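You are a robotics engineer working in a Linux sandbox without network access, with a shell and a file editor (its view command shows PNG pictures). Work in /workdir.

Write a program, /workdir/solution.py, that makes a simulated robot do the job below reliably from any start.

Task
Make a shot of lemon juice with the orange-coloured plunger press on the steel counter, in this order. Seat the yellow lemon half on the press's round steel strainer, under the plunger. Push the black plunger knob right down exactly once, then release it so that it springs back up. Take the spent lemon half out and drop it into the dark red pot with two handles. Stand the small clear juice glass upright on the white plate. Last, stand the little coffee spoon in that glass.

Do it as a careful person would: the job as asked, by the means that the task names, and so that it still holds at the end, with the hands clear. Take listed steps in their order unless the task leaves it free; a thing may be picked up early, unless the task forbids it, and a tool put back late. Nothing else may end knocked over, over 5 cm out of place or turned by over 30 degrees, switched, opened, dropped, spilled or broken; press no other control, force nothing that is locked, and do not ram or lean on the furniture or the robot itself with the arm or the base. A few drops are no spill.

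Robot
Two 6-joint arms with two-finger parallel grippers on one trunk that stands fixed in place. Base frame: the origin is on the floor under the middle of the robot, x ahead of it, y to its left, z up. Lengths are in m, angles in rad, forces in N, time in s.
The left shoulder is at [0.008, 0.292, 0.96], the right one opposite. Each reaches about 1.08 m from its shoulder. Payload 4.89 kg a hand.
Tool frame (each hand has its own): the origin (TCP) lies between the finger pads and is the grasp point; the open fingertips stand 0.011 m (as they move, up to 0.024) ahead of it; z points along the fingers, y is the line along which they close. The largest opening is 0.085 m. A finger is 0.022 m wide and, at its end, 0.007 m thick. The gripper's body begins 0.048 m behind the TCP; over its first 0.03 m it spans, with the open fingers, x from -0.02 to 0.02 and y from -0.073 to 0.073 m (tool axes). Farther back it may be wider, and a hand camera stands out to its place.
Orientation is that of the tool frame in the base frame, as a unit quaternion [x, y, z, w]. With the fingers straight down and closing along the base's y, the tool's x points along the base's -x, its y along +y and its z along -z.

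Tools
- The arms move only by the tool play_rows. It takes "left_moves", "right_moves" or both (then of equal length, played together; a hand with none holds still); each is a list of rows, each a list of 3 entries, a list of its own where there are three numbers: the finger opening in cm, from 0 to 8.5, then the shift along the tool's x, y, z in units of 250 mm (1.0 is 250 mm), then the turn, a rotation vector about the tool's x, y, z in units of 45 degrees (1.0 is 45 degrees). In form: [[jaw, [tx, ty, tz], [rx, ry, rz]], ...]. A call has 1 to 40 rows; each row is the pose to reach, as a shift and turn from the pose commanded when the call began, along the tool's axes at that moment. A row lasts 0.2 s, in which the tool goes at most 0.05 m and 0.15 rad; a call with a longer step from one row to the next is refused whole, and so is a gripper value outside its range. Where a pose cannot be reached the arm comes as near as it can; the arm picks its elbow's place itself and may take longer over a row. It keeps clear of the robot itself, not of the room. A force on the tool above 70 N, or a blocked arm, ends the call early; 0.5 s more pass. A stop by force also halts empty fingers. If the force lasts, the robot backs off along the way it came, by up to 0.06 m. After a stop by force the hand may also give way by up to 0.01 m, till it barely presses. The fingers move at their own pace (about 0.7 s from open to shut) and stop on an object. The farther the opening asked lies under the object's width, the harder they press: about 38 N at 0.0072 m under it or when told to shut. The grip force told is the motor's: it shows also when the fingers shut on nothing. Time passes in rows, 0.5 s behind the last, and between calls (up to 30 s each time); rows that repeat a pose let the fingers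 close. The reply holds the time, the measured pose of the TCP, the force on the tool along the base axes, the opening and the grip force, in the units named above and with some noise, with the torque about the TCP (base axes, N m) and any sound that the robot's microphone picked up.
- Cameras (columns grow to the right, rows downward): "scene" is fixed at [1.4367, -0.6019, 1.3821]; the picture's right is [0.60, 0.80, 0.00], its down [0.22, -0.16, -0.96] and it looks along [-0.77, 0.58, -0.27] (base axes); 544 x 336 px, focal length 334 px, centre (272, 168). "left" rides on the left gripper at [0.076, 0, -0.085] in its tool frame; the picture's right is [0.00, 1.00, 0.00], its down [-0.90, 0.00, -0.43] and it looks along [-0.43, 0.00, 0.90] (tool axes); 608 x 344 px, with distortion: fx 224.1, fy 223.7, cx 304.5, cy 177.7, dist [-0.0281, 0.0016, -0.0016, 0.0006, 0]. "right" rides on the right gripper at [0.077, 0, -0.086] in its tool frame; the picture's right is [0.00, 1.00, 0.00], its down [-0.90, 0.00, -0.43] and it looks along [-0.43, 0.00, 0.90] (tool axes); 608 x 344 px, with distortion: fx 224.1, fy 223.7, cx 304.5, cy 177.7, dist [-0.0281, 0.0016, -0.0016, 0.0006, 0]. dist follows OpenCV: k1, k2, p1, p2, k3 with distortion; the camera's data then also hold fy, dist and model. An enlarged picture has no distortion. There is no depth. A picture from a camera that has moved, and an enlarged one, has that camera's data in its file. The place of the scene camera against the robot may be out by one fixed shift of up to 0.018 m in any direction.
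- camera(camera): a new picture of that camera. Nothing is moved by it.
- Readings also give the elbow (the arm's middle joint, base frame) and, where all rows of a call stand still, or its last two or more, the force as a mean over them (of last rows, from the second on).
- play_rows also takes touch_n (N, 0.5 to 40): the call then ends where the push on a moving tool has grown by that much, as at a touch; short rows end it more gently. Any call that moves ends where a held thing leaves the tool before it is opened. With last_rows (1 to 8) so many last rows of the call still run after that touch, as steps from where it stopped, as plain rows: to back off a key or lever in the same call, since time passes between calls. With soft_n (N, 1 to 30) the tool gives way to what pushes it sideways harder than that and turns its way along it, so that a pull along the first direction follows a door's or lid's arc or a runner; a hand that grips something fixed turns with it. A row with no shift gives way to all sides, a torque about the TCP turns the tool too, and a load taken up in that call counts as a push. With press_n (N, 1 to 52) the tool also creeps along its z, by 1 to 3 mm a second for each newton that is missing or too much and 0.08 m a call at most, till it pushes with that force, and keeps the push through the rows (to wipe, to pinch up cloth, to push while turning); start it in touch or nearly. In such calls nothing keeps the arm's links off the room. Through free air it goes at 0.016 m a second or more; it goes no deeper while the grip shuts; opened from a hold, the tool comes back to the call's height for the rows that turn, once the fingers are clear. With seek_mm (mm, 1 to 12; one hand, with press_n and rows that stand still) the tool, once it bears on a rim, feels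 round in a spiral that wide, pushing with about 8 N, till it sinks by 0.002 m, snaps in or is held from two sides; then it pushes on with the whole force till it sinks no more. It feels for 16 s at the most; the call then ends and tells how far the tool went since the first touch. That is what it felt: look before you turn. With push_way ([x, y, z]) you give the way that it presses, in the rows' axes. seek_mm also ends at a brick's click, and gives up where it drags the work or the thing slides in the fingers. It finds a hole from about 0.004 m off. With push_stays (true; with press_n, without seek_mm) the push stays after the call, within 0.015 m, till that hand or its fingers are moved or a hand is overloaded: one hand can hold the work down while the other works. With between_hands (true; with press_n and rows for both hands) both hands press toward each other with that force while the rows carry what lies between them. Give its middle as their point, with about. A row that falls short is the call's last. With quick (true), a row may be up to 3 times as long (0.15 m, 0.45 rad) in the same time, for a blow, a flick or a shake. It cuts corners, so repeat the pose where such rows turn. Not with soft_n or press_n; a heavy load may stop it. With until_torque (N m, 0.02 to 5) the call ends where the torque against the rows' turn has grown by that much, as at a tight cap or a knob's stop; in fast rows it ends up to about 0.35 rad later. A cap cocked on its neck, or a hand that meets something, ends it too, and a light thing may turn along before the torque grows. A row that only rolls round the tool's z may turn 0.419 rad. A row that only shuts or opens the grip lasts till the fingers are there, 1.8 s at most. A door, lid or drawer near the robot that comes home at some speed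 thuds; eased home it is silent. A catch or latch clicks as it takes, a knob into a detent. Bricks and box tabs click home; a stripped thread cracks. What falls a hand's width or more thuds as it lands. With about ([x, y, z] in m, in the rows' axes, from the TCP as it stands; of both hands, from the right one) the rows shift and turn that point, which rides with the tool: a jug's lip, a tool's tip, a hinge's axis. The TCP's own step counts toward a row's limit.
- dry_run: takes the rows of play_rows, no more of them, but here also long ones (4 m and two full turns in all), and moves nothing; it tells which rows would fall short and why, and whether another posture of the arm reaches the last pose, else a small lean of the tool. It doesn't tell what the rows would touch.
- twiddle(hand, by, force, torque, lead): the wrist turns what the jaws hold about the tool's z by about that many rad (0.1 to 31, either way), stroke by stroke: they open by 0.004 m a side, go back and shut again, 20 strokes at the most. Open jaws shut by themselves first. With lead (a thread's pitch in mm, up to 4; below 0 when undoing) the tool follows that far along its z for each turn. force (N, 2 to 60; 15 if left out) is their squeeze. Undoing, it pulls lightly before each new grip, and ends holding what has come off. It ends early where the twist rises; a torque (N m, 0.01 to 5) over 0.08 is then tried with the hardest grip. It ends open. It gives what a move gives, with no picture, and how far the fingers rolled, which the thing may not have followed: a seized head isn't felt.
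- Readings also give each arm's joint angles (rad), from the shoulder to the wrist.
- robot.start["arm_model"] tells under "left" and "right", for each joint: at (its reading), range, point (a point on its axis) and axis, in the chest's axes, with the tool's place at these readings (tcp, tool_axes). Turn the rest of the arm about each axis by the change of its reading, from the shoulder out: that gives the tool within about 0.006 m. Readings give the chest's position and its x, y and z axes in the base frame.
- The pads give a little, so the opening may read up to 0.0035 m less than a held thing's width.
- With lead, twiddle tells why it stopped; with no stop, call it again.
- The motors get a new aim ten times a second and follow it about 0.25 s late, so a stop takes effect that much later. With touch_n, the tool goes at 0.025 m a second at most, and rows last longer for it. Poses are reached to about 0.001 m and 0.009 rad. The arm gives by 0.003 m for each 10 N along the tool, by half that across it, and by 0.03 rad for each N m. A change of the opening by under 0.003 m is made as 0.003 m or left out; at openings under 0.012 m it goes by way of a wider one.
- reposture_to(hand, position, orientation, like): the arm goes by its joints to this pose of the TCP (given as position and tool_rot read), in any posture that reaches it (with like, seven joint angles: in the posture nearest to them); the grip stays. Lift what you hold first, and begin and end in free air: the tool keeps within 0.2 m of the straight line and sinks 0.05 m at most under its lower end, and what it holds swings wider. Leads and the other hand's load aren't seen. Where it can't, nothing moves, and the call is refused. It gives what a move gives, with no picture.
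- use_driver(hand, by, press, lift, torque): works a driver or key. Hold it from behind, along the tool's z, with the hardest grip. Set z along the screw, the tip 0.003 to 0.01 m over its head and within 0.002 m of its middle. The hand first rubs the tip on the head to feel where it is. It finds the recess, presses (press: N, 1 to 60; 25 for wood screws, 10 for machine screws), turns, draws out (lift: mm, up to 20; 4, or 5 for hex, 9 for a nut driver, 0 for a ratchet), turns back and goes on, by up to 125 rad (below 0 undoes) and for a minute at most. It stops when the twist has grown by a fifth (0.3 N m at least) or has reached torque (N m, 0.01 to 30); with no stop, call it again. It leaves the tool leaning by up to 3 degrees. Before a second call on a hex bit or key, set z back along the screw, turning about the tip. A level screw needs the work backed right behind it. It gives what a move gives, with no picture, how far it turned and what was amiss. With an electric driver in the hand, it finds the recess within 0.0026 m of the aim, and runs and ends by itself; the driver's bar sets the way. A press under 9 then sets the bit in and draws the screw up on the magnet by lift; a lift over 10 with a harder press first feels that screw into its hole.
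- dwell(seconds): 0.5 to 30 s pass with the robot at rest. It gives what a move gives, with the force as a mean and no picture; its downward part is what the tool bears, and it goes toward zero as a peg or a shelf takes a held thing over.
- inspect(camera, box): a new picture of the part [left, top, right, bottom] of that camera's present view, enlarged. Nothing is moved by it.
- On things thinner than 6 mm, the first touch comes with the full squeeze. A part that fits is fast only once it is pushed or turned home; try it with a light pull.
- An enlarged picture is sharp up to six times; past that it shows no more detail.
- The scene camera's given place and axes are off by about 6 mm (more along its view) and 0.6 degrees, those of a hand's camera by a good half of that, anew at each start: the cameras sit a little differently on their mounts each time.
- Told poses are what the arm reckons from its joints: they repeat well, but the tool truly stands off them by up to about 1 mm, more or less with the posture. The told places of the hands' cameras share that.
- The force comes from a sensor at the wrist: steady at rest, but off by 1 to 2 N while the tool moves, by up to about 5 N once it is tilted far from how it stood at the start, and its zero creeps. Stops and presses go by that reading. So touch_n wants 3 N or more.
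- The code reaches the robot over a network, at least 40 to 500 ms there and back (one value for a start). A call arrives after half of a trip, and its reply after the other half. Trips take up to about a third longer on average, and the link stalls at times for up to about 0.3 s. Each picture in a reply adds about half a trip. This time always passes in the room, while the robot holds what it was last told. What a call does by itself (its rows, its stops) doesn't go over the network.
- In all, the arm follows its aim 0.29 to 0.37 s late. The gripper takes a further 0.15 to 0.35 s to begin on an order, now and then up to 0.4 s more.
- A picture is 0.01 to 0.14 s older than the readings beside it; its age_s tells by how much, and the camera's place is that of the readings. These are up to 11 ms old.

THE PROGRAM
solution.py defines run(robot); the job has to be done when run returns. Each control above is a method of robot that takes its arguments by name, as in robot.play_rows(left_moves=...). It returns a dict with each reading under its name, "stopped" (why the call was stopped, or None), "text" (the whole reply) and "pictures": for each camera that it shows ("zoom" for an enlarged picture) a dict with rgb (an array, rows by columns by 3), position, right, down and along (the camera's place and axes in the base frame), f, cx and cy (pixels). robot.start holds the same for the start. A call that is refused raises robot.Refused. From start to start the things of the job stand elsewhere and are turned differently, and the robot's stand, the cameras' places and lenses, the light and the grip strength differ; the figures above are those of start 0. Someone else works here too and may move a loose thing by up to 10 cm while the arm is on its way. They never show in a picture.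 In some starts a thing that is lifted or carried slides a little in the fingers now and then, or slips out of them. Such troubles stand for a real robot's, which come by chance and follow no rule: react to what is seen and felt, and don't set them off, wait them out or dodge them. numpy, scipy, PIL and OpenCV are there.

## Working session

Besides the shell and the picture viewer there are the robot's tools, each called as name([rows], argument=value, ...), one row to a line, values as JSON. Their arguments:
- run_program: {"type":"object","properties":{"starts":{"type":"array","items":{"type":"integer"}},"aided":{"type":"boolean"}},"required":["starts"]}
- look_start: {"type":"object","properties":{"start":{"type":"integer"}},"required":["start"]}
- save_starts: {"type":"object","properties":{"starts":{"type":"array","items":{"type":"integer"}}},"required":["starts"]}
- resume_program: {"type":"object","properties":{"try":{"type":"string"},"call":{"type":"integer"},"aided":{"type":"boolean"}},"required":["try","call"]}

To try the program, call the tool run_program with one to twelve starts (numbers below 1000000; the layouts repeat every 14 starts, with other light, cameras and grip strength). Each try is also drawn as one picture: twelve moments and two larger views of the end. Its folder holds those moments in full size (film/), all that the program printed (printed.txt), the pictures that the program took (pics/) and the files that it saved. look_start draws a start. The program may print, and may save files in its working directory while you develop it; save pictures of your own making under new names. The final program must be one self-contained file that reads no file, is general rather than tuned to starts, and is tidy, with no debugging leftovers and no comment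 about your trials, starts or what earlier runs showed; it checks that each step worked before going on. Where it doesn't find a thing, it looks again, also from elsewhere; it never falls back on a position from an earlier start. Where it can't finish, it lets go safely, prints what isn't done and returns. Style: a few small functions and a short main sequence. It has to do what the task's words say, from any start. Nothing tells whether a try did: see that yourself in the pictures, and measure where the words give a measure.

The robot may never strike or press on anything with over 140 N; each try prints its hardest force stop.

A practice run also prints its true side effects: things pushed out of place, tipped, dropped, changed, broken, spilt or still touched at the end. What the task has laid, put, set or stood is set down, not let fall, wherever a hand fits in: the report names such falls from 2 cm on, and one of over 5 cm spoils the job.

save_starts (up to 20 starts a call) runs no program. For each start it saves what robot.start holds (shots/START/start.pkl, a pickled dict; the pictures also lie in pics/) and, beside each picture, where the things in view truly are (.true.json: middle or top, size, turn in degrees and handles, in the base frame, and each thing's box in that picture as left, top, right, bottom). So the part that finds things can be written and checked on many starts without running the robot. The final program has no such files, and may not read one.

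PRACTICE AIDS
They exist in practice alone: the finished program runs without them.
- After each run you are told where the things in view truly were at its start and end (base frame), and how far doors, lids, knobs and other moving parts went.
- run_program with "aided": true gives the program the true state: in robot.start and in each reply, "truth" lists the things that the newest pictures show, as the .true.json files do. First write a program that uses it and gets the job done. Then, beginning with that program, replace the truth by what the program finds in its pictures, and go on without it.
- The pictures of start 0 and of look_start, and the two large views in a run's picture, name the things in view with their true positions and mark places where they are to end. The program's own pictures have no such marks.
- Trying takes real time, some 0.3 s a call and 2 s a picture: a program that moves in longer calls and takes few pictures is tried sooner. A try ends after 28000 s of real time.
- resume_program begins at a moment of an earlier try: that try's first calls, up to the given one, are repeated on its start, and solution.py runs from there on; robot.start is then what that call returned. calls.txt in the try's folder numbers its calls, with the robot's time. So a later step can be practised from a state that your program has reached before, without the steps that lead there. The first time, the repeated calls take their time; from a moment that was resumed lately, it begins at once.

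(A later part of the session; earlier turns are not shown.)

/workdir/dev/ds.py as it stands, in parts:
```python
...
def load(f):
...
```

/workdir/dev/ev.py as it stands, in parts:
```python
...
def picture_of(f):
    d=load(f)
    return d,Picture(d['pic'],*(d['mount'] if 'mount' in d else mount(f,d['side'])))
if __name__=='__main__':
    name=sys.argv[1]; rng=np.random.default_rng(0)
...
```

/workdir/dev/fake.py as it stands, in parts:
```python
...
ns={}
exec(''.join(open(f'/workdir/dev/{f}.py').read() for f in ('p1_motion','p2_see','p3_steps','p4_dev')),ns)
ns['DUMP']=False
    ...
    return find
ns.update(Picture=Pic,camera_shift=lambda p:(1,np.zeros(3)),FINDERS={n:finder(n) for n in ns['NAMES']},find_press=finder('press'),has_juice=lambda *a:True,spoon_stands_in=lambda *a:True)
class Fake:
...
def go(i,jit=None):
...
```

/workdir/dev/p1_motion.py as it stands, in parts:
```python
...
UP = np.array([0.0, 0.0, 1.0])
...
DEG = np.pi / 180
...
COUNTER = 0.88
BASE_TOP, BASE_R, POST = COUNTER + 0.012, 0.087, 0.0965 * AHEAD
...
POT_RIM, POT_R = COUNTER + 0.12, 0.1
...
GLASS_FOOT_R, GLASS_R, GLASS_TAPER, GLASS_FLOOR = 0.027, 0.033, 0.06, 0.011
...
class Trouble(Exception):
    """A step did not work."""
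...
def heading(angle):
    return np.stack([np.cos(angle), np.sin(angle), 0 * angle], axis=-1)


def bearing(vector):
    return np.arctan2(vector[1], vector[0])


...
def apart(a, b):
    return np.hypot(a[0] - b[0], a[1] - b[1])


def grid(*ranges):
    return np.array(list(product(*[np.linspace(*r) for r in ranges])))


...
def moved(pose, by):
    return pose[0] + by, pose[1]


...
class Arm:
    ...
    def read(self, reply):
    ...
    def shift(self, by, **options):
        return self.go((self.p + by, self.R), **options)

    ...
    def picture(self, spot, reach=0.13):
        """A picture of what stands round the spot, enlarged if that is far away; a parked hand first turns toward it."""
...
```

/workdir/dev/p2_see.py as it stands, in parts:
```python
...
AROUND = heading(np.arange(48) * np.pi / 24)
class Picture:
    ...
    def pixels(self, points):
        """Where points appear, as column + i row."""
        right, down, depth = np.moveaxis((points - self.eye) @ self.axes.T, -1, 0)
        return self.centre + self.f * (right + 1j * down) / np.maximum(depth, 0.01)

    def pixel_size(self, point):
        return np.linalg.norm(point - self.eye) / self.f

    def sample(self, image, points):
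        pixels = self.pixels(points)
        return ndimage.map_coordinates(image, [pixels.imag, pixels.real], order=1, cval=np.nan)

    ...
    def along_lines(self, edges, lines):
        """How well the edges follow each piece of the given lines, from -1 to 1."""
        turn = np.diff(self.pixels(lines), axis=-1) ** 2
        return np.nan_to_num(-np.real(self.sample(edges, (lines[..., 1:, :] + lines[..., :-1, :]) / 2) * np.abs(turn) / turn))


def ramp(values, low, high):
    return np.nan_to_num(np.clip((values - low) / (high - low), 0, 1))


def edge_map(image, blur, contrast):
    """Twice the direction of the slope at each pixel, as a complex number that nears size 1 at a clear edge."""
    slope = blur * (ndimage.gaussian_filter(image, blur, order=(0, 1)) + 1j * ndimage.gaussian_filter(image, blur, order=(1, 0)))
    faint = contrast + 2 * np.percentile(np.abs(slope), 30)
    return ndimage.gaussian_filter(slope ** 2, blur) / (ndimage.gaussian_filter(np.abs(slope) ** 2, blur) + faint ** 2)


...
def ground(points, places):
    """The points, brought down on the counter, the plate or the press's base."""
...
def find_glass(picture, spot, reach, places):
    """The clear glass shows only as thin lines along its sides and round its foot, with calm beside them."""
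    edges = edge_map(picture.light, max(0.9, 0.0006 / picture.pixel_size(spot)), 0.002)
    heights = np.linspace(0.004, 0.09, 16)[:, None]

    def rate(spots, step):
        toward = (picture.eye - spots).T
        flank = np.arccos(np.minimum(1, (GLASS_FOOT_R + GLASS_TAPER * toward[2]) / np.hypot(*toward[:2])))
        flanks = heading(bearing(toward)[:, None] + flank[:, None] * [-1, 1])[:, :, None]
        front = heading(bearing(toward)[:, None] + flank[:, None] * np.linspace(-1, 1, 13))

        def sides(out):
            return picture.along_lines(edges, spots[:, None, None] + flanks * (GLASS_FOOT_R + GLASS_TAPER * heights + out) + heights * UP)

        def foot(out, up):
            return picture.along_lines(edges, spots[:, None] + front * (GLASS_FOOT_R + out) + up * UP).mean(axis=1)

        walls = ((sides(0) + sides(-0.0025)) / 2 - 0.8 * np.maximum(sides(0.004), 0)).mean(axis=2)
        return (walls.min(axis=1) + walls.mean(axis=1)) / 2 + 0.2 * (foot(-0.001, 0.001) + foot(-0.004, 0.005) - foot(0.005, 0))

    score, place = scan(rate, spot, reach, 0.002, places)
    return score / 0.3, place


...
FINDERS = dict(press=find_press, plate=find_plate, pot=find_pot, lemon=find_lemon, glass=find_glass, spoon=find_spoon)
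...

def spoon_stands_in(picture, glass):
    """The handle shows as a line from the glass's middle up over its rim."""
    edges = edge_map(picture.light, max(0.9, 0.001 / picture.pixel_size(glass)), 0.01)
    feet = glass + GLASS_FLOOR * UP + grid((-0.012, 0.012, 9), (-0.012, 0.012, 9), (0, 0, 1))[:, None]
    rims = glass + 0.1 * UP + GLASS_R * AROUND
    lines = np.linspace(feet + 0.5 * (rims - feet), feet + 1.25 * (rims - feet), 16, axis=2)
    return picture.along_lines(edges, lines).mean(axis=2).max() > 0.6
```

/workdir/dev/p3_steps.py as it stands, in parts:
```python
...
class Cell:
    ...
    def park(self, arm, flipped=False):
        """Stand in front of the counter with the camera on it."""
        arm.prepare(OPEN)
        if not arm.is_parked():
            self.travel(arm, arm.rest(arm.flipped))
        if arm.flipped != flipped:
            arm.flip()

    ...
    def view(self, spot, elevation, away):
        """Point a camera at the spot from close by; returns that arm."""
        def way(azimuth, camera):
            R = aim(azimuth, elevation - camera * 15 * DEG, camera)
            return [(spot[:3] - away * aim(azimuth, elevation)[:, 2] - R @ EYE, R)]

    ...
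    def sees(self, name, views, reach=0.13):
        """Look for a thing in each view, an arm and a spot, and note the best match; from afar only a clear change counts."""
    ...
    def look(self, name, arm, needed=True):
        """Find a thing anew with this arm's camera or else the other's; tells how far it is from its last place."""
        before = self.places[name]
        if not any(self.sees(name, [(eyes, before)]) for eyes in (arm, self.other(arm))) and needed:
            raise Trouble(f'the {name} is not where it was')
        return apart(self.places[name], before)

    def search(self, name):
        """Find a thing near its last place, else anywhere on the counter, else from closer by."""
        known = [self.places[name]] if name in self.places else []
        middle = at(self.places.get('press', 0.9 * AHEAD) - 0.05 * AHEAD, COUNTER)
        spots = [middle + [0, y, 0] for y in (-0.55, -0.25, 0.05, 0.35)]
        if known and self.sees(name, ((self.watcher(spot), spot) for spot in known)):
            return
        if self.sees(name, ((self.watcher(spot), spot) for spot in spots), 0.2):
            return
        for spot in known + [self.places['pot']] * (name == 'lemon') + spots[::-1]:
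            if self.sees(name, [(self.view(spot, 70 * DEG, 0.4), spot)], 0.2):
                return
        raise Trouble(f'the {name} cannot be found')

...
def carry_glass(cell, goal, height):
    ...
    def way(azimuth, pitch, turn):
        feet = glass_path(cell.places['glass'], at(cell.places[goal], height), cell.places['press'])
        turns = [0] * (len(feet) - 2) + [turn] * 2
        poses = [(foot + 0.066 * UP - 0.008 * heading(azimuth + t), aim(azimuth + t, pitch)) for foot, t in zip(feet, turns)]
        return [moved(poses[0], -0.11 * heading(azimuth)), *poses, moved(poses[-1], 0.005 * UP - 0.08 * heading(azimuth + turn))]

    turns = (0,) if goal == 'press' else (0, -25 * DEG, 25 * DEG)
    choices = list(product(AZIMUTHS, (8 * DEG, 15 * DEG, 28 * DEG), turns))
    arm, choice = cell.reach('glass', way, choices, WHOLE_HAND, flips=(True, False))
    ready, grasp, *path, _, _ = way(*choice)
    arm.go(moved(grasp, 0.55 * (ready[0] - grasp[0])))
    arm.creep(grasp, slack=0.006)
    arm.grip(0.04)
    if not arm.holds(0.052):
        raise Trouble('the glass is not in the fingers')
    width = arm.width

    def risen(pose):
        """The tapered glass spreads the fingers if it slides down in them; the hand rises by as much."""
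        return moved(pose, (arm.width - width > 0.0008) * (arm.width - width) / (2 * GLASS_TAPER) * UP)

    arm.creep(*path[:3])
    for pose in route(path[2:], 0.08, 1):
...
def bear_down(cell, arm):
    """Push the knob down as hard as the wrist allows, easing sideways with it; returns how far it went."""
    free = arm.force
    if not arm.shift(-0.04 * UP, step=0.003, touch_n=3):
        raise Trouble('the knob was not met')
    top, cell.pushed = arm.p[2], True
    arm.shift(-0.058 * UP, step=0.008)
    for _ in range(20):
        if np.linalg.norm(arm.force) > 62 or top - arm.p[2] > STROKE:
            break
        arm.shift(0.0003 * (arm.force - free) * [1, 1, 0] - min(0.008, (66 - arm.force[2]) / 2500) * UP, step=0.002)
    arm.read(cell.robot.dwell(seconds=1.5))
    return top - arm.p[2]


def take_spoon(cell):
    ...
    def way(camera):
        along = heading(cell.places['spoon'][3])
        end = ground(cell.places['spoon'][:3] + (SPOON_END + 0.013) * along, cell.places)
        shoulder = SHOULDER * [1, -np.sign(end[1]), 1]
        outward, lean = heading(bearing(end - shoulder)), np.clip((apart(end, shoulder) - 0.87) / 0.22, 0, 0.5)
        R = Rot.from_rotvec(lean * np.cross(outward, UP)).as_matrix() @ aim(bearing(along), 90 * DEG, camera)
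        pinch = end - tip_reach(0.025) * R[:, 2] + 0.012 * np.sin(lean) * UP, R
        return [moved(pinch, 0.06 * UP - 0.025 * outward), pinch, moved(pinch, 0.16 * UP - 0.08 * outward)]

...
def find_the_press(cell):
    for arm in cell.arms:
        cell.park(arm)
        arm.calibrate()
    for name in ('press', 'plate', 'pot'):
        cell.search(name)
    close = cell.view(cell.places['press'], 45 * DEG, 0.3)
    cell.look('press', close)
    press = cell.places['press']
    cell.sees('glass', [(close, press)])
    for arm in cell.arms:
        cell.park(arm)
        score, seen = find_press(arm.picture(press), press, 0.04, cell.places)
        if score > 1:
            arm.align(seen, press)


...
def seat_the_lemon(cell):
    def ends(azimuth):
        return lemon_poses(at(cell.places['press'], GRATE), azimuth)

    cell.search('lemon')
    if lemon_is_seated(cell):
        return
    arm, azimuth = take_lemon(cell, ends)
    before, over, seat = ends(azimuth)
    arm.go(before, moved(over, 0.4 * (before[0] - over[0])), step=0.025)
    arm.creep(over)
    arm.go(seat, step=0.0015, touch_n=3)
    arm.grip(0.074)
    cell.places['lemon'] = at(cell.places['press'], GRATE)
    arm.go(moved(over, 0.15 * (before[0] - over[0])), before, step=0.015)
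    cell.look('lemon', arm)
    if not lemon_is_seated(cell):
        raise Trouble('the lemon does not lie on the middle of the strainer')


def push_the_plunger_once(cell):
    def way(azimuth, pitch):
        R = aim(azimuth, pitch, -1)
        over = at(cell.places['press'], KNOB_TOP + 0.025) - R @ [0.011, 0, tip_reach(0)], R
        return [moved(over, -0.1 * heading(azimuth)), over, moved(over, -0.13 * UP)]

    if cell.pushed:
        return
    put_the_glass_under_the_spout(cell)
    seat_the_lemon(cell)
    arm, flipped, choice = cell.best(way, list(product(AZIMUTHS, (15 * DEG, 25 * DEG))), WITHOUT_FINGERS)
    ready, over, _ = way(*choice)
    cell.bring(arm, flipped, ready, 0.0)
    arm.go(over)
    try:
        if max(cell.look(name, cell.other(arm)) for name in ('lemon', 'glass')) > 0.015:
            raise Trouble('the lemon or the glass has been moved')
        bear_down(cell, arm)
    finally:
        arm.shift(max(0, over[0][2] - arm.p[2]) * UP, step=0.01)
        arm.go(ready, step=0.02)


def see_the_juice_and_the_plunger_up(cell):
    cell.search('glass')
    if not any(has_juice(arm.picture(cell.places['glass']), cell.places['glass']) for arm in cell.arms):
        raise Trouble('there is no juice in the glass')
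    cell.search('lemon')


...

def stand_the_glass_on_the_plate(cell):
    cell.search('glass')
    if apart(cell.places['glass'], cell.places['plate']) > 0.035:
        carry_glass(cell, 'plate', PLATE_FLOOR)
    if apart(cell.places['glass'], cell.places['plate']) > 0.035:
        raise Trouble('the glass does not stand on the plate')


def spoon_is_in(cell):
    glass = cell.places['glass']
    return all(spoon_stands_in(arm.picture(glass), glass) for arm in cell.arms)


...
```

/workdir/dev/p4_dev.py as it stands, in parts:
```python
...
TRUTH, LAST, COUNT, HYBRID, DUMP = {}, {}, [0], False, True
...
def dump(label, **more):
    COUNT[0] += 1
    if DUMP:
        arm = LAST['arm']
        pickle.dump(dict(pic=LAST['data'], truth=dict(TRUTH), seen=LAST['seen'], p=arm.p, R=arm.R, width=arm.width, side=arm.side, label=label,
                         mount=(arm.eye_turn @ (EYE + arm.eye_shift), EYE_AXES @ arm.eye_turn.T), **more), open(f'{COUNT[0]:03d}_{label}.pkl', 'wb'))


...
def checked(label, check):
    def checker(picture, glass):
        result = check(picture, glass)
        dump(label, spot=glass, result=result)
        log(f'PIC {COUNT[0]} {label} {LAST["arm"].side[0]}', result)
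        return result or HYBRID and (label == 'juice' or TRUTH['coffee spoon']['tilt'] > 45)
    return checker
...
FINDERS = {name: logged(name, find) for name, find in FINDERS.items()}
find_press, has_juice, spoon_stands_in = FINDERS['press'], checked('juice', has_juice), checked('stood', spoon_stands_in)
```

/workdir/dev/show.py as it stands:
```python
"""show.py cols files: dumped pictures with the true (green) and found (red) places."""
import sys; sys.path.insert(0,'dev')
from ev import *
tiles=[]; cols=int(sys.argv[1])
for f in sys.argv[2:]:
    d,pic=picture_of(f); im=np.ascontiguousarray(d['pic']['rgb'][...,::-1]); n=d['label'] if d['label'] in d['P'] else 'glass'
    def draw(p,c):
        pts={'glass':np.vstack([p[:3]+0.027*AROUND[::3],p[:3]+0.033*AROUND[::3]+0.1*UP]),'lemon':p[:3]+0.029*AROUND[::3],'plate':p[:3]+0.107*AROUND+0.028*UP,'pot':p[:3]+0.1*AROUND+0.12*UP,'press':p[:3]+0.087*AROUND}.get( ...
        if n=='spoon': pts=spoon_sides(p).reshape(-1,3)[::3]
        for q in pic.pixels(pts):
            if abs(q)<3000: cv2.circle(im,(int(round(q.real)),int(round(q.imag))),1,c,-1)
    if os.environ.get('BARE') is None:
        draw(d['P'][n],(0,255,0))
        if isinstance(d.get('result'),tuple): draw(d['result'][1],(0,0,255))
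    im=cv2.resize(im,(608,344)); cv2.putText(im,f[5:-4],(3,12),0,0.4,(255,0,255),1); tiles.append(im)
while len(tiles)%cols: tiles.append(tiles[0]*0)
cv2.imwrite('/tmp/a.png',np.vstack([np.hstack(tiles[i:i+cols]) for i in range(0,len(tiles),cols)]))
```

View /tmp/a.png

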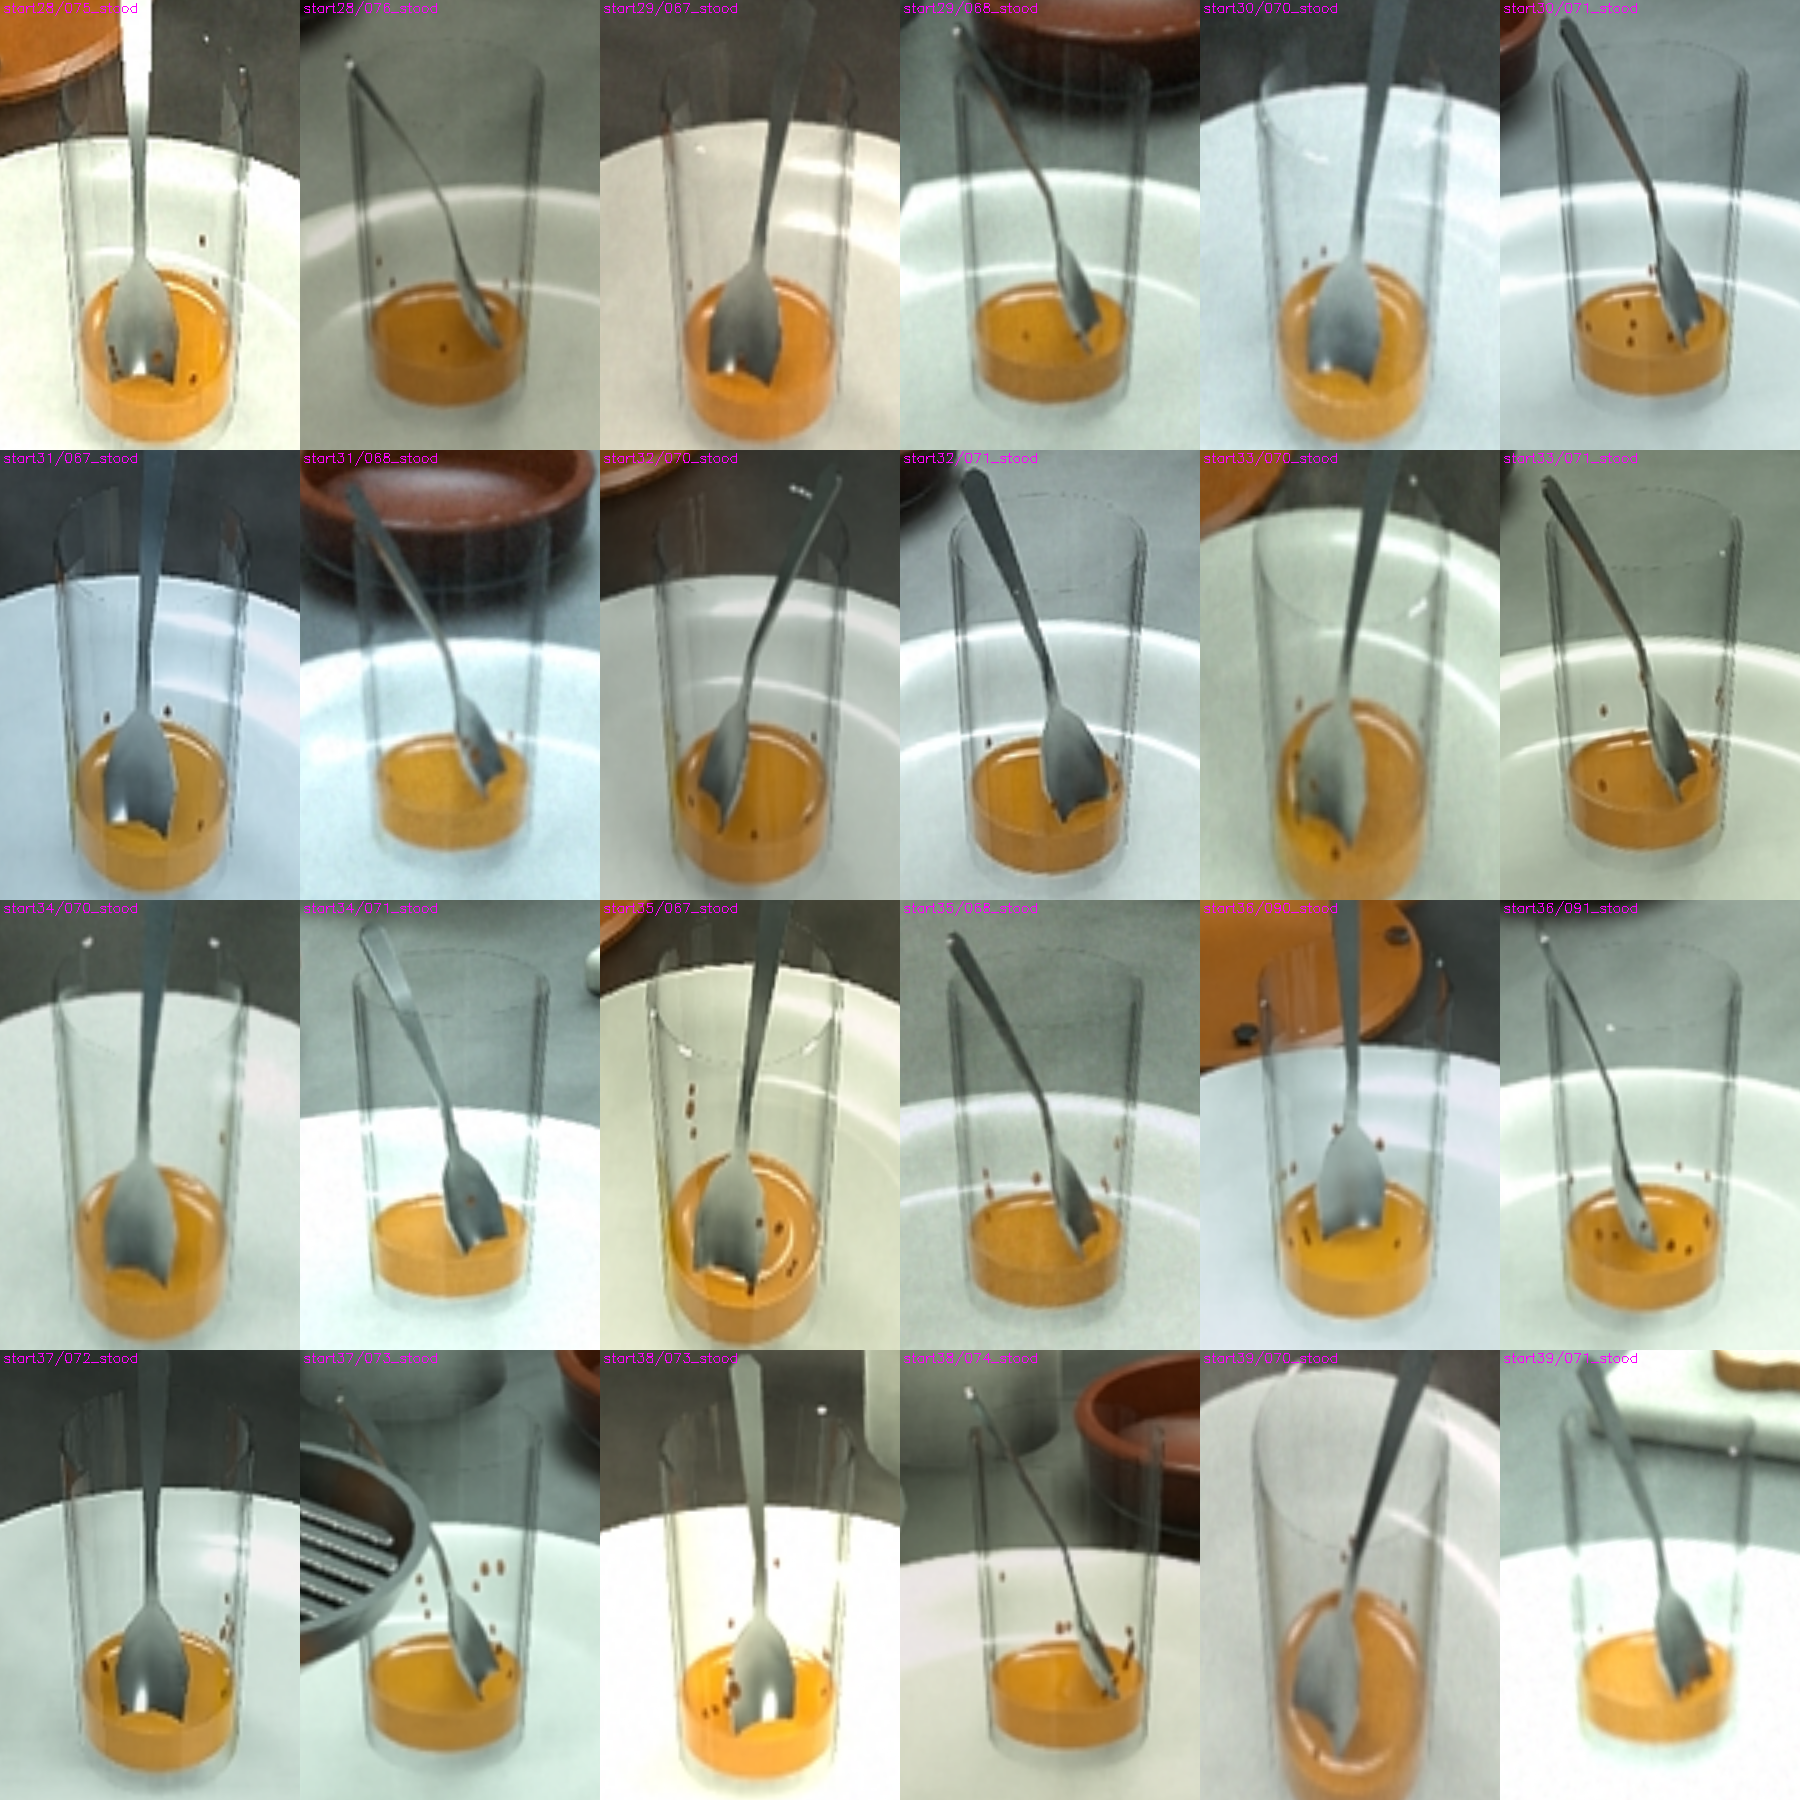

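```bash
cd /workdir && cat > dev/gl1.py <<'E'
import sys; sys.path.insert(0,'dev')
from ev import *
import warnings; warnings.filterwarnings('ignore')
def parts(picture, spot, reach, places):
    edges = edge_map(picture.light, max(0.9, 0.0006 / picture.pixel_size(spot)), 0.002)
    heights = np.linspace(0.004, 0.09, 16)[:, None]
    span=(-reach,reach,int(reach/0.001)+1); spots=ground(spot[:3]+grid(span,span,(0,0,1)),places)
    toward = (picture.eye - spots).T
    flank = np.arccos(np.minimum(1, (GLASS_FOOT_R + GLASS_TAPER * toward[2]) / np.hypot(*toward[:2])))
    flanks = heading(bearing(toward)[:, None] + flank[:, None] * [-1, 1])[:, :, None]
    front = heading(bearing(toward)[:, None] + flank[:, None] * np.linspace(-1, 1, 13))
    def pts(out): return spots[:, None, None] + flanks * (GLASS_FOOT_R + GLASS_TAPER * heights + out) + heights * UP
    def sides(out): return picture.along_lines(edges, pts(out))
    def foot(out, up): return picture.along_lines(edges, spots[:, None] + front * (GLASS_FOOT_R + out) + up * UP).mean(axis=1)
    ray=(pts(-0.001)-picture.eye)[:,:,1:]; post=places['press']+POST-picture.eye
    t=(ray[...,:2]@post[:2])/(ray[...,:2]**2).sum(axis=-1); near=picture.eye+ray*t[...,None]
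    gap=np.linalg.norm((near-places['press']-POST)[...,:2],axis=-1); gap[near[...,2]<COUNTER]=1
    sat=lambda out:np.nan_to_num(picture.sample(picture.saturation,pts(out)))[:,:,1:]
    lig=lambda out:np.nan_to_num(picture.sample(picture.light,pts(out)))[:,:,1:]
    return dict(spots=spots,s0=sides(0),s1=sides(-0.0025),so=sides(0.004),f0=foot(-0.001,0.001),f1=foot(-0.004,0.005),fo=foot(0.005,0),gap=gap,dsat=np.abs(sat(0.004)-sat(-0.006)),dl=np.abs(lig(0.004)-lig(-0.006)))
def V(p,mask=0,ws=0,wf=0.2,wl=0,solid=False,places=None):
    w=((p['s0']+p['s1'])/2-0.8*np.maximum(p['so'],0))
    if mask: w=np.where(p['gap']<0.017,np.minimum(w,mask),w)
    if ws: w=w*(1-ramp(p['dsat'],0.1,ws))
    if wl: w=w*(1-0.7*ramp(p['dl'],0.1,wl))
    w=w.mean(axis=2)
    s=((w.min(axis=1)+w.mean(axis=1))/2+wf*(p['f0']+p['f1']-p['fo']))/0.3
    if solid: s=np.where(np.linalg.norm((p['spots']-places['press']-POST)[:,:2],axis=1)<0.04,0,s)
    return s
VAR={'now':{}, 'solid':dict(solid=True),'mask.3':dict(mask=.3,solid=True),'mask.1':dict(mask=.1,solid=True),'sat.3':dict(ws=.3,solid=True),'sat.2':dict(ws=.2,solid=True),'l.3':dict(wl=.3,solid=True),'sat.3l.3':dict(ws=.3,wl=.3,solid=True),'sat.3f.35':dict(ws=.3,wf=.35,solid=True),'satlf':dict(ws=.3,wl=.3,wf=.35,solid=True)}
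if __name__=='__main__':
    R={}
    for f in sys.argv[2:]:
        d,pic=picture_of(f); p=parts(pic,d['spot'],d['reach'],d['places']); g=d['P']['glass']
        off=np.linalg.norm((p['spots']-g)[:,:2],axis=1); R[f]={'rng':np.linalg.norm(pic.eye-g)}
        for k,v in VAR.items():
            s=V(p,places=d['places'],**v); a=np.where(off<0.03,s,-9); R[f][k]=(a.max(),off[a.argmax()],s[off>0.04].max())
    pickle.dump(R,open(sys.argv[1],'wb'))
E
cat > dev/gl2.py <<'E'
import pickle,numpy as np
R={**pickle.load(open('/tmp/g1.pkl','rb')),**pickle.load(open('/tmp/g2.pkl','rb'))}
for k in list(next(iter(R.values())))[1:]:
  for nm,sel in (('near',lambda r:r<.45),('far',lambda r:r>=.45)):
    fs=[f for f in R if sel(R[f]['rng'])]; A=np.array([R[f][k] for f in fs]); m=A[:,0]-A[:,2]; o=np.argsort(m)
    print(k.ljust(9),nm,len(fs),'true',np.sort(A[:,0])[:3].round(2),np.median(A[:,0]).round(2),'false',np.percentile(A[:,2],[50,90,100]).round(2),'margin',[(round(float(m[i]),2),fs[i][14:20]) for i in o[:4]],'err',(1000*np.percentile(A[:,1],[50,90,100])).round(0))
E
ls runs/02[01]_*/*_glass.pkl > /tmp/fl; (python dev/gl1.py /tmp/g1.pkl $(sed -n '1~2p' /tmp/fl) & python dev/gl1.py /tmp/g2.pkl $(sed -n '2~2p' /tmp/fl); wait); python dev/gl2.py
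```

```text
now       near 62 true [1.13 1.46 1.51] 2.4 false [1.28 1.73 2.35] margin [(-0.28, '39/024'), (0.17, '28/017'), (0.18, '16/017'), (0.2, '34/017')] err [ 2.  5. 16.]
now       far 111 true [1.13 1.14 1.31] 2.52 false [1.21 1.62 2.16] margin [(-0.48, '28/022'), (-0.43, '39/022'), (0.13, '14/020'), (0.2, '14/021')] err [ 6. 12. 20.]
solid     near 62 true [1.11 1.46 1.51] 2.4 false [1.11 1.53 2.35] margin [(-0.03, '39/024'), (0.18, '16/017'), (0.19, '14/017'), (0.2, '39/017')] err [ 2.  5. 14.]
solid     far 111 true [1.13 1.14 1.31] 2.52 false [1.18 1.55 1.76] margin [(-0.43, '39/022'), (-0.26, '28/022'), (0.2, '14/021'), (0.31, '16/021')] err [ 6. 12. 20.]
mask.3    near 62 true [1.11 1.35 1.4 ] 2.35 false [1.05 1.4  2.35] margin [(0.11, '39/024'), (0.17, '39/017'), (0.19, '14/017'), (0.21, '29/056')] err [ 2.  4. 14.]
mask.3    far 111 true [0.97 1.03 1.03] 2.51 false [1.14 1.39 1.57] margin [(-0.31, '39/022'), (-0.25, '28/022'), (-0.07, '14/020'), (-0.02, '20/021')] err [ 6. 12. 17.]
mask.1    near 62 true [1.11 1.28 1.3 ] 2.35 false [1.03 1.4  2.35] margin [(0.1, '39/017'), (0.11, '39/024'), (0.19, '14/017'), (0.21, '29/056')] err [ 2.  5. 14.]
mask.1    far 111 true [0.8  0.88 0.93] 2.51 false [1.12 1.35 1.57] margin [(-0.28, '39/022'), (-0.23, '14/020'), (-0.17, '28/022'), (-0.1, '20/021')] err [ 6. 12. 19.]
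sat.3     near 62 true [1.1  1.18 1.25] 2.06 false [0.87 1.1  2.35] margin [(-0.21, '29/056'), (-0.06, '39/017'), (0.16, '16/017'), (0.37, '33/017')] err [ 2.  5. 14.]
sat.3     far 111 true [0.56 0.61 0.93] 2.35 false [0.93 1.26 1.55] margin [(-0.24, '28/022'), (-0.02, '14/020'), (0.11, '39/022'), (0.12, '20/021')] err [ 7. 13. 25.]
sat.2     near 62 true [1.09 1.1  1.19] 2.01 false [0.85 1.01 2.35] margin [(-0.24, '29/056'), (-0.04, '39/017'), (0.25, '16/017'), (0.31, '33/017')] err [ 2.  5. 14.]
sat.2     far 111 true [0.57 0.59 0.88] 2.29 false [0.91 1.26 1.56] margin [(-0.25, '28/022'), (-0.01, '14/020'), (0.04, '39/022'), (0.11, '20/021')] err [ 7. 13. 25.]
l.3       near 62 true [1.   1.07 1.16] 1.86 false [0.9  1.18 1.85] margin [(-0.0, '29/056'), (0.06, '39/017'), (0.17, '34/024'), (0.2, '39/024')] err [2. 4. 7.]
l.3       far 111 true [0.93 0.96 0.96] 2.02 false [0.88 1.26 1.55] margin [(-0.49, '28/022'), (-0.16, '14/020'), (0.1, '39/022'), (0.12, '30/022')] err [ 5. 12. 17.]
sat.3l.3  near 62 true [0.93 0.93 0.98] 1.63 false [0.74 0.95 1.85] margin [(-0.28, '29/056'), (-0.14, '39/017'), (0.18, '33/017'), (0.18, '16/017')] err [2. 4. 9.]
sat.3l.3  far 111 true [0.46 0.51 0.76] 1.91 false [0.82 1.18 1.34] margin [(-0.38, '28/022'), (-0.11, '14/020'), (0.16, '20/021'), (0.16, '39/022')] err [ 5. 13. 19.]
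sat.3f.35 near 62 true [1.12 1.26 1.34] 2.46 false [1.22 1.48 3.15] margin [(-0.51, '29/056'), (-0.26, '39/017'), (0.05, '16/017'), (0.1, '39/024')] err [ 2.  8. 14.]
sat.3f.35 far 111 true [0.64 0.66 0.98] 2.69 false [1.25 1.55 1.95] margin [(-0.6, '28/022'), (-0.49, '39/022'), (-0.29, '20/021'), (-0.23, '14/020')] err [ 8. 13. 25.]
satlf     near 62 true [1.   1.03 1.05] 1.98 false [1.17 1.36 2.63] margin [(-0.64, '29/056'), (-0.3, '39/017'), (-0.11, '33/017'), (-0.09, '39/024')] err [ 2.  7. 10.]
satlf     far 111 true [0.52 0.6  0.85] 2.31 false [1.17 1.5  1.74] margin [(-0.72, '28/022'), (-0.43, '39/022'), (-0.33, '14/020'), (-0.31, '20/021')] err [ 6. 13. 23.]
```

```bash
cd /workdir && python - <<'E'
def sub(f,a,b,n=1):
    s=open(f).read(); assert s.count(a)>=1,(f,a); open(f,'w').write(s.replace(a,b) if n==0 else s.replace(a,b,n))
P1,P2,P3,P4=['dev/p%s.py'%x for x in ('1_motion','2_see','3_steps','4_dev')]
sub(P2,'''    """The clear glass shows only as thin lines along its sides and round its foot, with calm beside them."""''',
'''    """The clear glass shows only as thin lines along its sides and foot, so far from the spot it has to show more clearly."""''')
sub(P2,'''        return (walls.min(axis=1) + walls.mean(axis=1)) / 2 + 0.2 * (foot(-0.001, 0.001) + foot(-0.004, 0.005) - foot(0.005, 0))
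''','''        doubt = 0.2 * ramp(apart(spots.T, spot), 0.04, 0.06) + (apart(spots.T, places['press'] + POST) < 0.04)
        return (walls.min(axis=1) + walls.mean(axis=1)) / 2 + 0.2 * (foot(-0.001, 0.001) + foot(-0.004, 0.005) - foot(0.005, 0)) - doubt
''')
s=open(P2).read()
s=s[:s.index('def spoon_stands_in')]+'''def handle_shows(picture, glass):
    """How clearly a line, from 0 to 1, runs up between the glass's sides."""
    edges = edge_map(picture.light, max(0.9, 0.001 / picture.pixel_size(glass)), 0.03)
    across = heading(bearing(glass - picture.eye) + np.pi / 2)
    low, high = grid((-0.015, 0.015, 31), (-0.04, 0.04, 61)).T[..., None]
    lines = np.linspace(glass + low * across + 0.035 * UP, glass + high * across + 0.1 * UP, 16, axis=1)
    inside = np.abs((lines[:, 1:] - glass) @ across) < 0.021
    return np.max((picture.along_lines(edges, lines) * inside).sum(axis=1) / np.maximum(inside.sum(axis=1), 10))
'''
s=s.replace("""        turn = np.diff(self.pixels(lines), axis=-1) ** 2
        return np.nan_to_num(-np.real(self.sample(edges, (lines[..., 1:, :] + lines[..., :-1, :]) / 2) * np.abs(turn) / turn))""","""        unturn = np.exp(-2j * np.angle(np.diff(self.pixels(lines), axis=-1)))
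        return np.nan_to_num(-np.real(self.sample(edges, (lines[..., 1:, :] + lines[..., :-1, :]) / 2) * unturn))""")
open(P2,'w').write(s)
sub(P3,"    return all(spoon_stands_in(arm.picture(glass), glass) for arm in cell.arms)","    return np.mean([handle_shows(arm.picture(glass), glass) for arm in cell.arms]) > 0.45")
sub(P4,"find_press, has_juice, spoon_stands_in = FINDERS['press'], checked('juice', has_juice), checked('stood', spoon_stands_in)","find_press, has_juice, handle_shows = FINDERS['press'], checked('juice', has_juice), checked('stood', handle_shows)")
sub(P4,"        return result or HYBRID and (label == 'juice' or TRUTH['coffee spoon']['tilt'] > 45)","        return result")
sub('dev/fake.py',"spoon_stands_in=lambda *a:True","handle_shows=lambda *a:float(ns['TRUTH']['coffee spoon'].get('tilt',0)>45)")
E
cat > dev/gl3.py <<'E'
import sys; sys.path.insert(0,'dev')
from ev import *
n=sys.argv[1]; E=[]
for f in sys.argv[2:]:
    d,pic=picture_of(f); s,p=FINDERS[n](pic,d['spot'][:3],d['reach'],d['places']); e=(p-d['P'][n])*1000; r=np.linalg.norm(pic.eye-p[:3])
    if s<1.35 or np.linalg.norm(e)>(14 if r>.45 else 6): print(f[9:],round(r,2),round(s,2),e.round(0))
E
(python dev/gl3.py glass $(sed -n '1~2p' /tmp/fl) & python dev/gl3.py glass $(sed -n '2~2p' /tmp/fl); wait); python dev/show.py 3 runs/021_start29/056* runs/020_start14/017* runs/020_start16/017* runs/021_start39/017* runs/021_start28/062* runs/021_start28/018*
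```

```text
start14/017_glass.pkl 0.34 1.0 [1. 1. 0.]
start14/021_glass.pkl 0.8 1.35 [-13.  14.   0.]
start24/020_glass.pkl 0.85 1.78 [14. 10.  0.]
start28/062_glass.pkl 0.24 2.25 [-7.  3.  0.]
start39/022_glass.pkl 0.72 1.18 [-7.  4.  0.]
start28/022_glass.pkl 0.87 1.2 [-6. -6.  0.]
```

View /tmp/a.png

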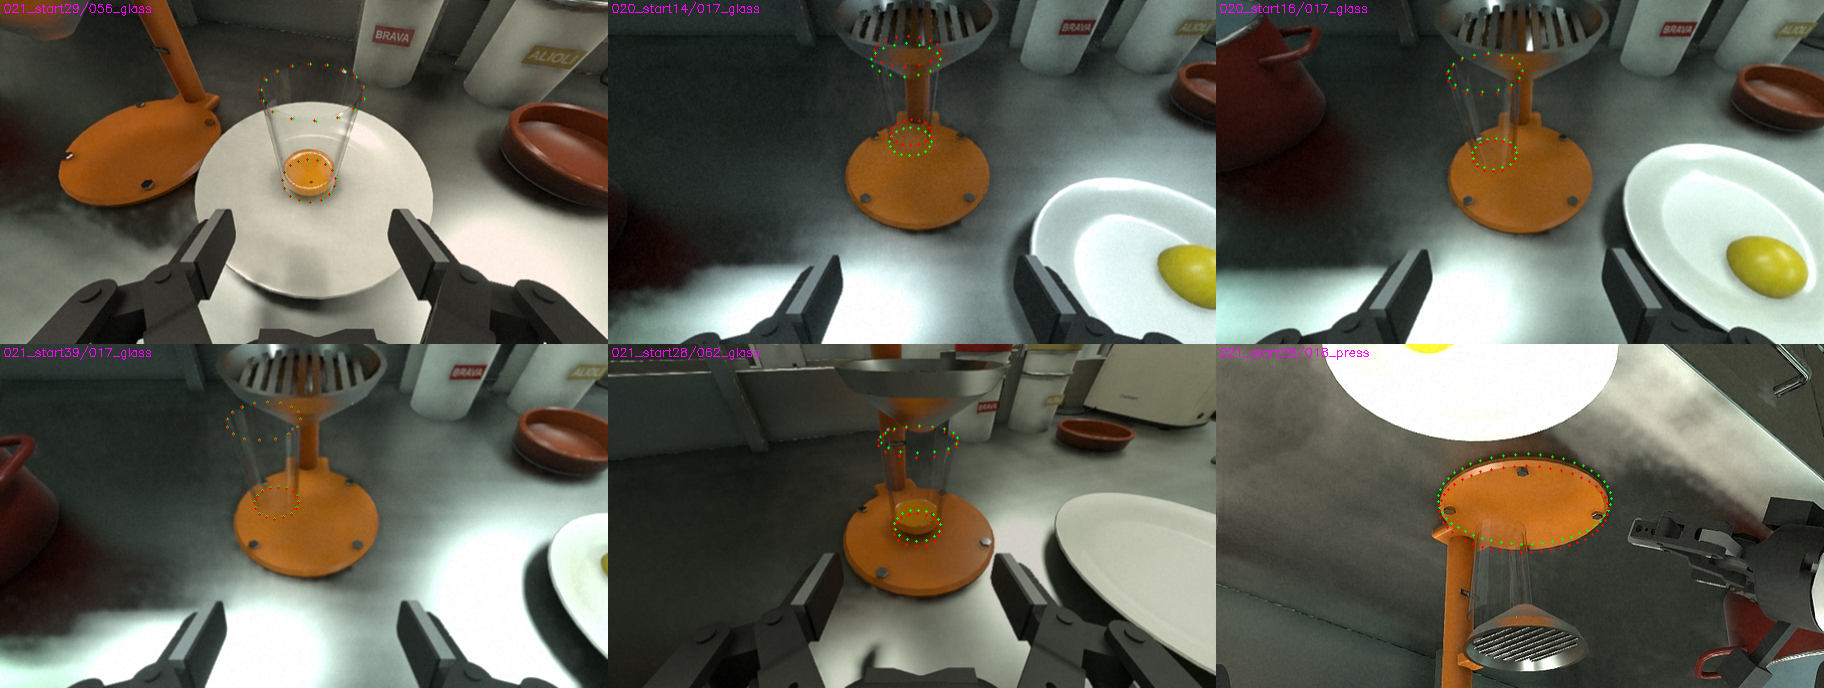

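```bash
cd /workdir && python - <<'E'
def sub(f,a,b,n=1):
    s=open(f).read(); assert s.count(a)>=1,(f,a); open(f,'w').write(s.replace(a,b) if n==0 else s.replace(a,b,n))
P1,P2,P3,P4=['dev/p%s.py'%x for x in ('1_motion','2_see','3_steps','4_dev')]
sub(P2,"spot), 0.04, 0.06)","spot), 0.05, 0.07)")
sub(P3,'''        for spot in known + [self.places['pot']] * (name == 'lemon') + spots[::-1]:
            if self.sees(name, [(self.view(spot, 70 * DEG, 0.4), spot)], 0.2):
                return
''','''        likely = [self.places[home] for thing, home in (('lemon', 'pot'), ('glass', 'press')) if thing == name]
        for spot, (elevation, away) in product(known + likely + spots[::-1], ((70 * DEG, 0.4), (35 * DEG, 0.3))):
            with suppress(Trouble):
                if self.sees(name, [(self.view(spot, elevation, away), spot)], 0.2):
                    return
''')
sub(P3,'''    ready, grasp, *path, _, _ = way(*choice)
    arm.go(moved(grasp, 0.55 * (ready[0] - grasp[0])))
''','''    ready, grasp, *path, _, _ = way(*choice)
    arm.go(moved(grasp, 0.5 * (ready[0] - grasp[0])))
    if cell.look('glass', arm) > 0.02:
        raise Trouble('the glass has been moved')
    _, grasp, *path, _, _ = way(*choice)
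''')
sub(P3,"    ready, grasp, *path, _, _ = way(*choice)\n    arm.go(moved(grasp, 0.5","    ready, grasp, *_ = way(*choice)\n    arm.go(moved(grasp, 0.5")
sub(P3,'''        cell.look('lemon', arm)
    if apart(cell.places['lemon'], cell.places['pot']) > POT_R:''','''        cell.look('lemon', arm)
        cell.look('pot', arm)
    if apart(cell.places['lemon'], cell.places['pot']) > POT_R:''')
sub(P3,"moved(pinch, 0.16 * UP - 0.08 * outward)]","moved(pinch, 0.14 * UP - 0.2 * lean * outward)]")
sub(P3,'''    stand_the_glass_on_the_plate(cell)
    cell.search('spoon')
''','''    stand_the_glass_on_the_plate(cell)
    if 'spoon' in cell.places and spoon_is_in(cell):
        return
    cell.search('spoon')
''')
sub(P3,"> 62 or top","> 63.5 or top")
sub(P3,"(66 - arm.force[2])","(67 - arm.force[2])")
sub(P3,'''        arm.shift(max(0, over[0][2] - arm.p[2]) * UP, step=0.01)
        arm.go(ready, step=0.02)
''','''        arm.shift(0.6 * (over[0][2] - arm.p[2]) * UP, step=0.01)
        arm.go(over, ready, step=0.015)
''')
sub(P3,'''    cell.sees('glass', [(close, press)])
    for arm in cell.arms:
        cell.park(arm)
''','''    cell.sees('glass', [(close, press)])
    cell.park(close)
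    for arm in cell.arms:
''')
sub(P3,'''def see_the_juice_and_the_plunger_up(cell):
''','''def see_the_juice_and_the_plunger_up(cell):
    """The lemon shows again only if the plunger's cup has risen off it."""
''')
E
cat > dev/ju.py <<'E'
import sys; sys.path.insert(0,'dev')
from ev import *
import warnings; warnings.filterwarnings('ignore')
P=[];N=[]
for r in sys.argv[1:]:
    j=glob.glob(r+'/*_juice.pkl'); k=int(os.path.basename(j[0])[:3])
    for f in j+glob.glob(r+'/*_glass.pkl'):
        d,pic=picture_of(f); g=d['spot'][:3]
        if apart(g,d['P']['press'])>.02 or np.linalg.norm(pic.eye-g)<.45: continue
        hue=(pic.hue+180)%360; a,b=[pic.sample(hue,g+r_*AROUND+z*UP) for r_,z in ((0.012,0.016),(0.045,0))]
        (P if int(os.path.basename(f)[:3])>=k-1 else N).append(round(float(np.nanmedian(a)-np.nanmedian(b)),1))
print(sorted(P),sorted(N))
E
python dev/ju.py runs/021_*; python dev/fake.py 0 1 2 3 4 5 6 7 8 9 10 11 12 13 | sed 's/ | .* | \(R \[-\?57\]\)/ \1/'
```

```text
[4.5, 4.6, 4.6, 5.1, 5.2, 5.3, 6.3, 6.5, 6.6, 6.7, 6.7, 7.0, 7.0, 7.1, 7.2, 7.2, 7.3, 7.3, 7.3, 7.3, 7.4, 7.4, 7.4, 7.4, 7.4, 7.4, 7.5, 7.5, 7.6, 7.7, 7.7, 7.7, 7.8, 7.8, 7.9, 8.0] [-2.6, -2.5, -2.3, -2.3, -2.2, -2.2, -2.1, -2.0, -2.0, -1.9, -1.7, -1.7, -1.6, -1.6, -1.6, -1.6, -1.4, -1.4, -1.3, -1.3, -1.3, -1.2, -0.9, -0.9, -0.7, -0.6, -0.6, -0.5, -0.4]
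0 cpu 5 t 384 pics 74  R [-57] .071 0.183 R [30] .014 .097
1 cpu 5 t 350 pics 70  R [57] .036 0.13 R [10] .014 .022
2 cpu 5 t 397 pics 74  R [57] .071 0.101 R [0] .014 .069
3 cpu 5 t 340 pics 70  R [57] .036 0.175 R [0] .014 .038
4 cpu 8 t 384 pics 74  R [-57] .036 0.175 R [0] .014 .057
5 cpu 8 t 377 pics 74  R [57] .065 0.191 R [0] .014 .08
6 cpu 8 t 399 pics 74  R [57] .044 0.148 R [-10] .014 .069
7 cpu 6 t 347 pics 70  R [57] .071 0.125 R [0] .014 0.103
8 cpu 5 t 402 pics 74  R [-57] .071 0.185 R [-10] .014 .071
9 cpu 4 t 349 pics 70  R [-57] .057 0.177 R [30] .014 .023
10 cpu 4 t 349 pics 70  R [-57] .036 0.175 R [30] .014 .024
11 cpu 5 t 394 pics 74  R [-57] .036 0.187 R [-20] .015 .085
12 cpu 6 t 403 pics 74  R [57] .029 0.126 R [10] .015 .069
13 cpu 7 t 364 pics 93  | L [ 0 57] .094 0.146 | Lf [-10 15 0] .025 .086 | R [30 40] .011 .086 | L [-10 15] .032 0.169 | | L [ 0 20] .011 .073 | Lf [-10 15 -25] .016 .081 | stand the spoon in the glass: there is no clear way to reach it stand the spoon in the glass: there is no clear way to reach it stand the spoon in the glass: there is no clear way to reach it stand the spoon in the glass: there is no clear way to reach it stand the spoon in the glass: there is no clear way to reach it Not done: stand the spoon in the glass
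```

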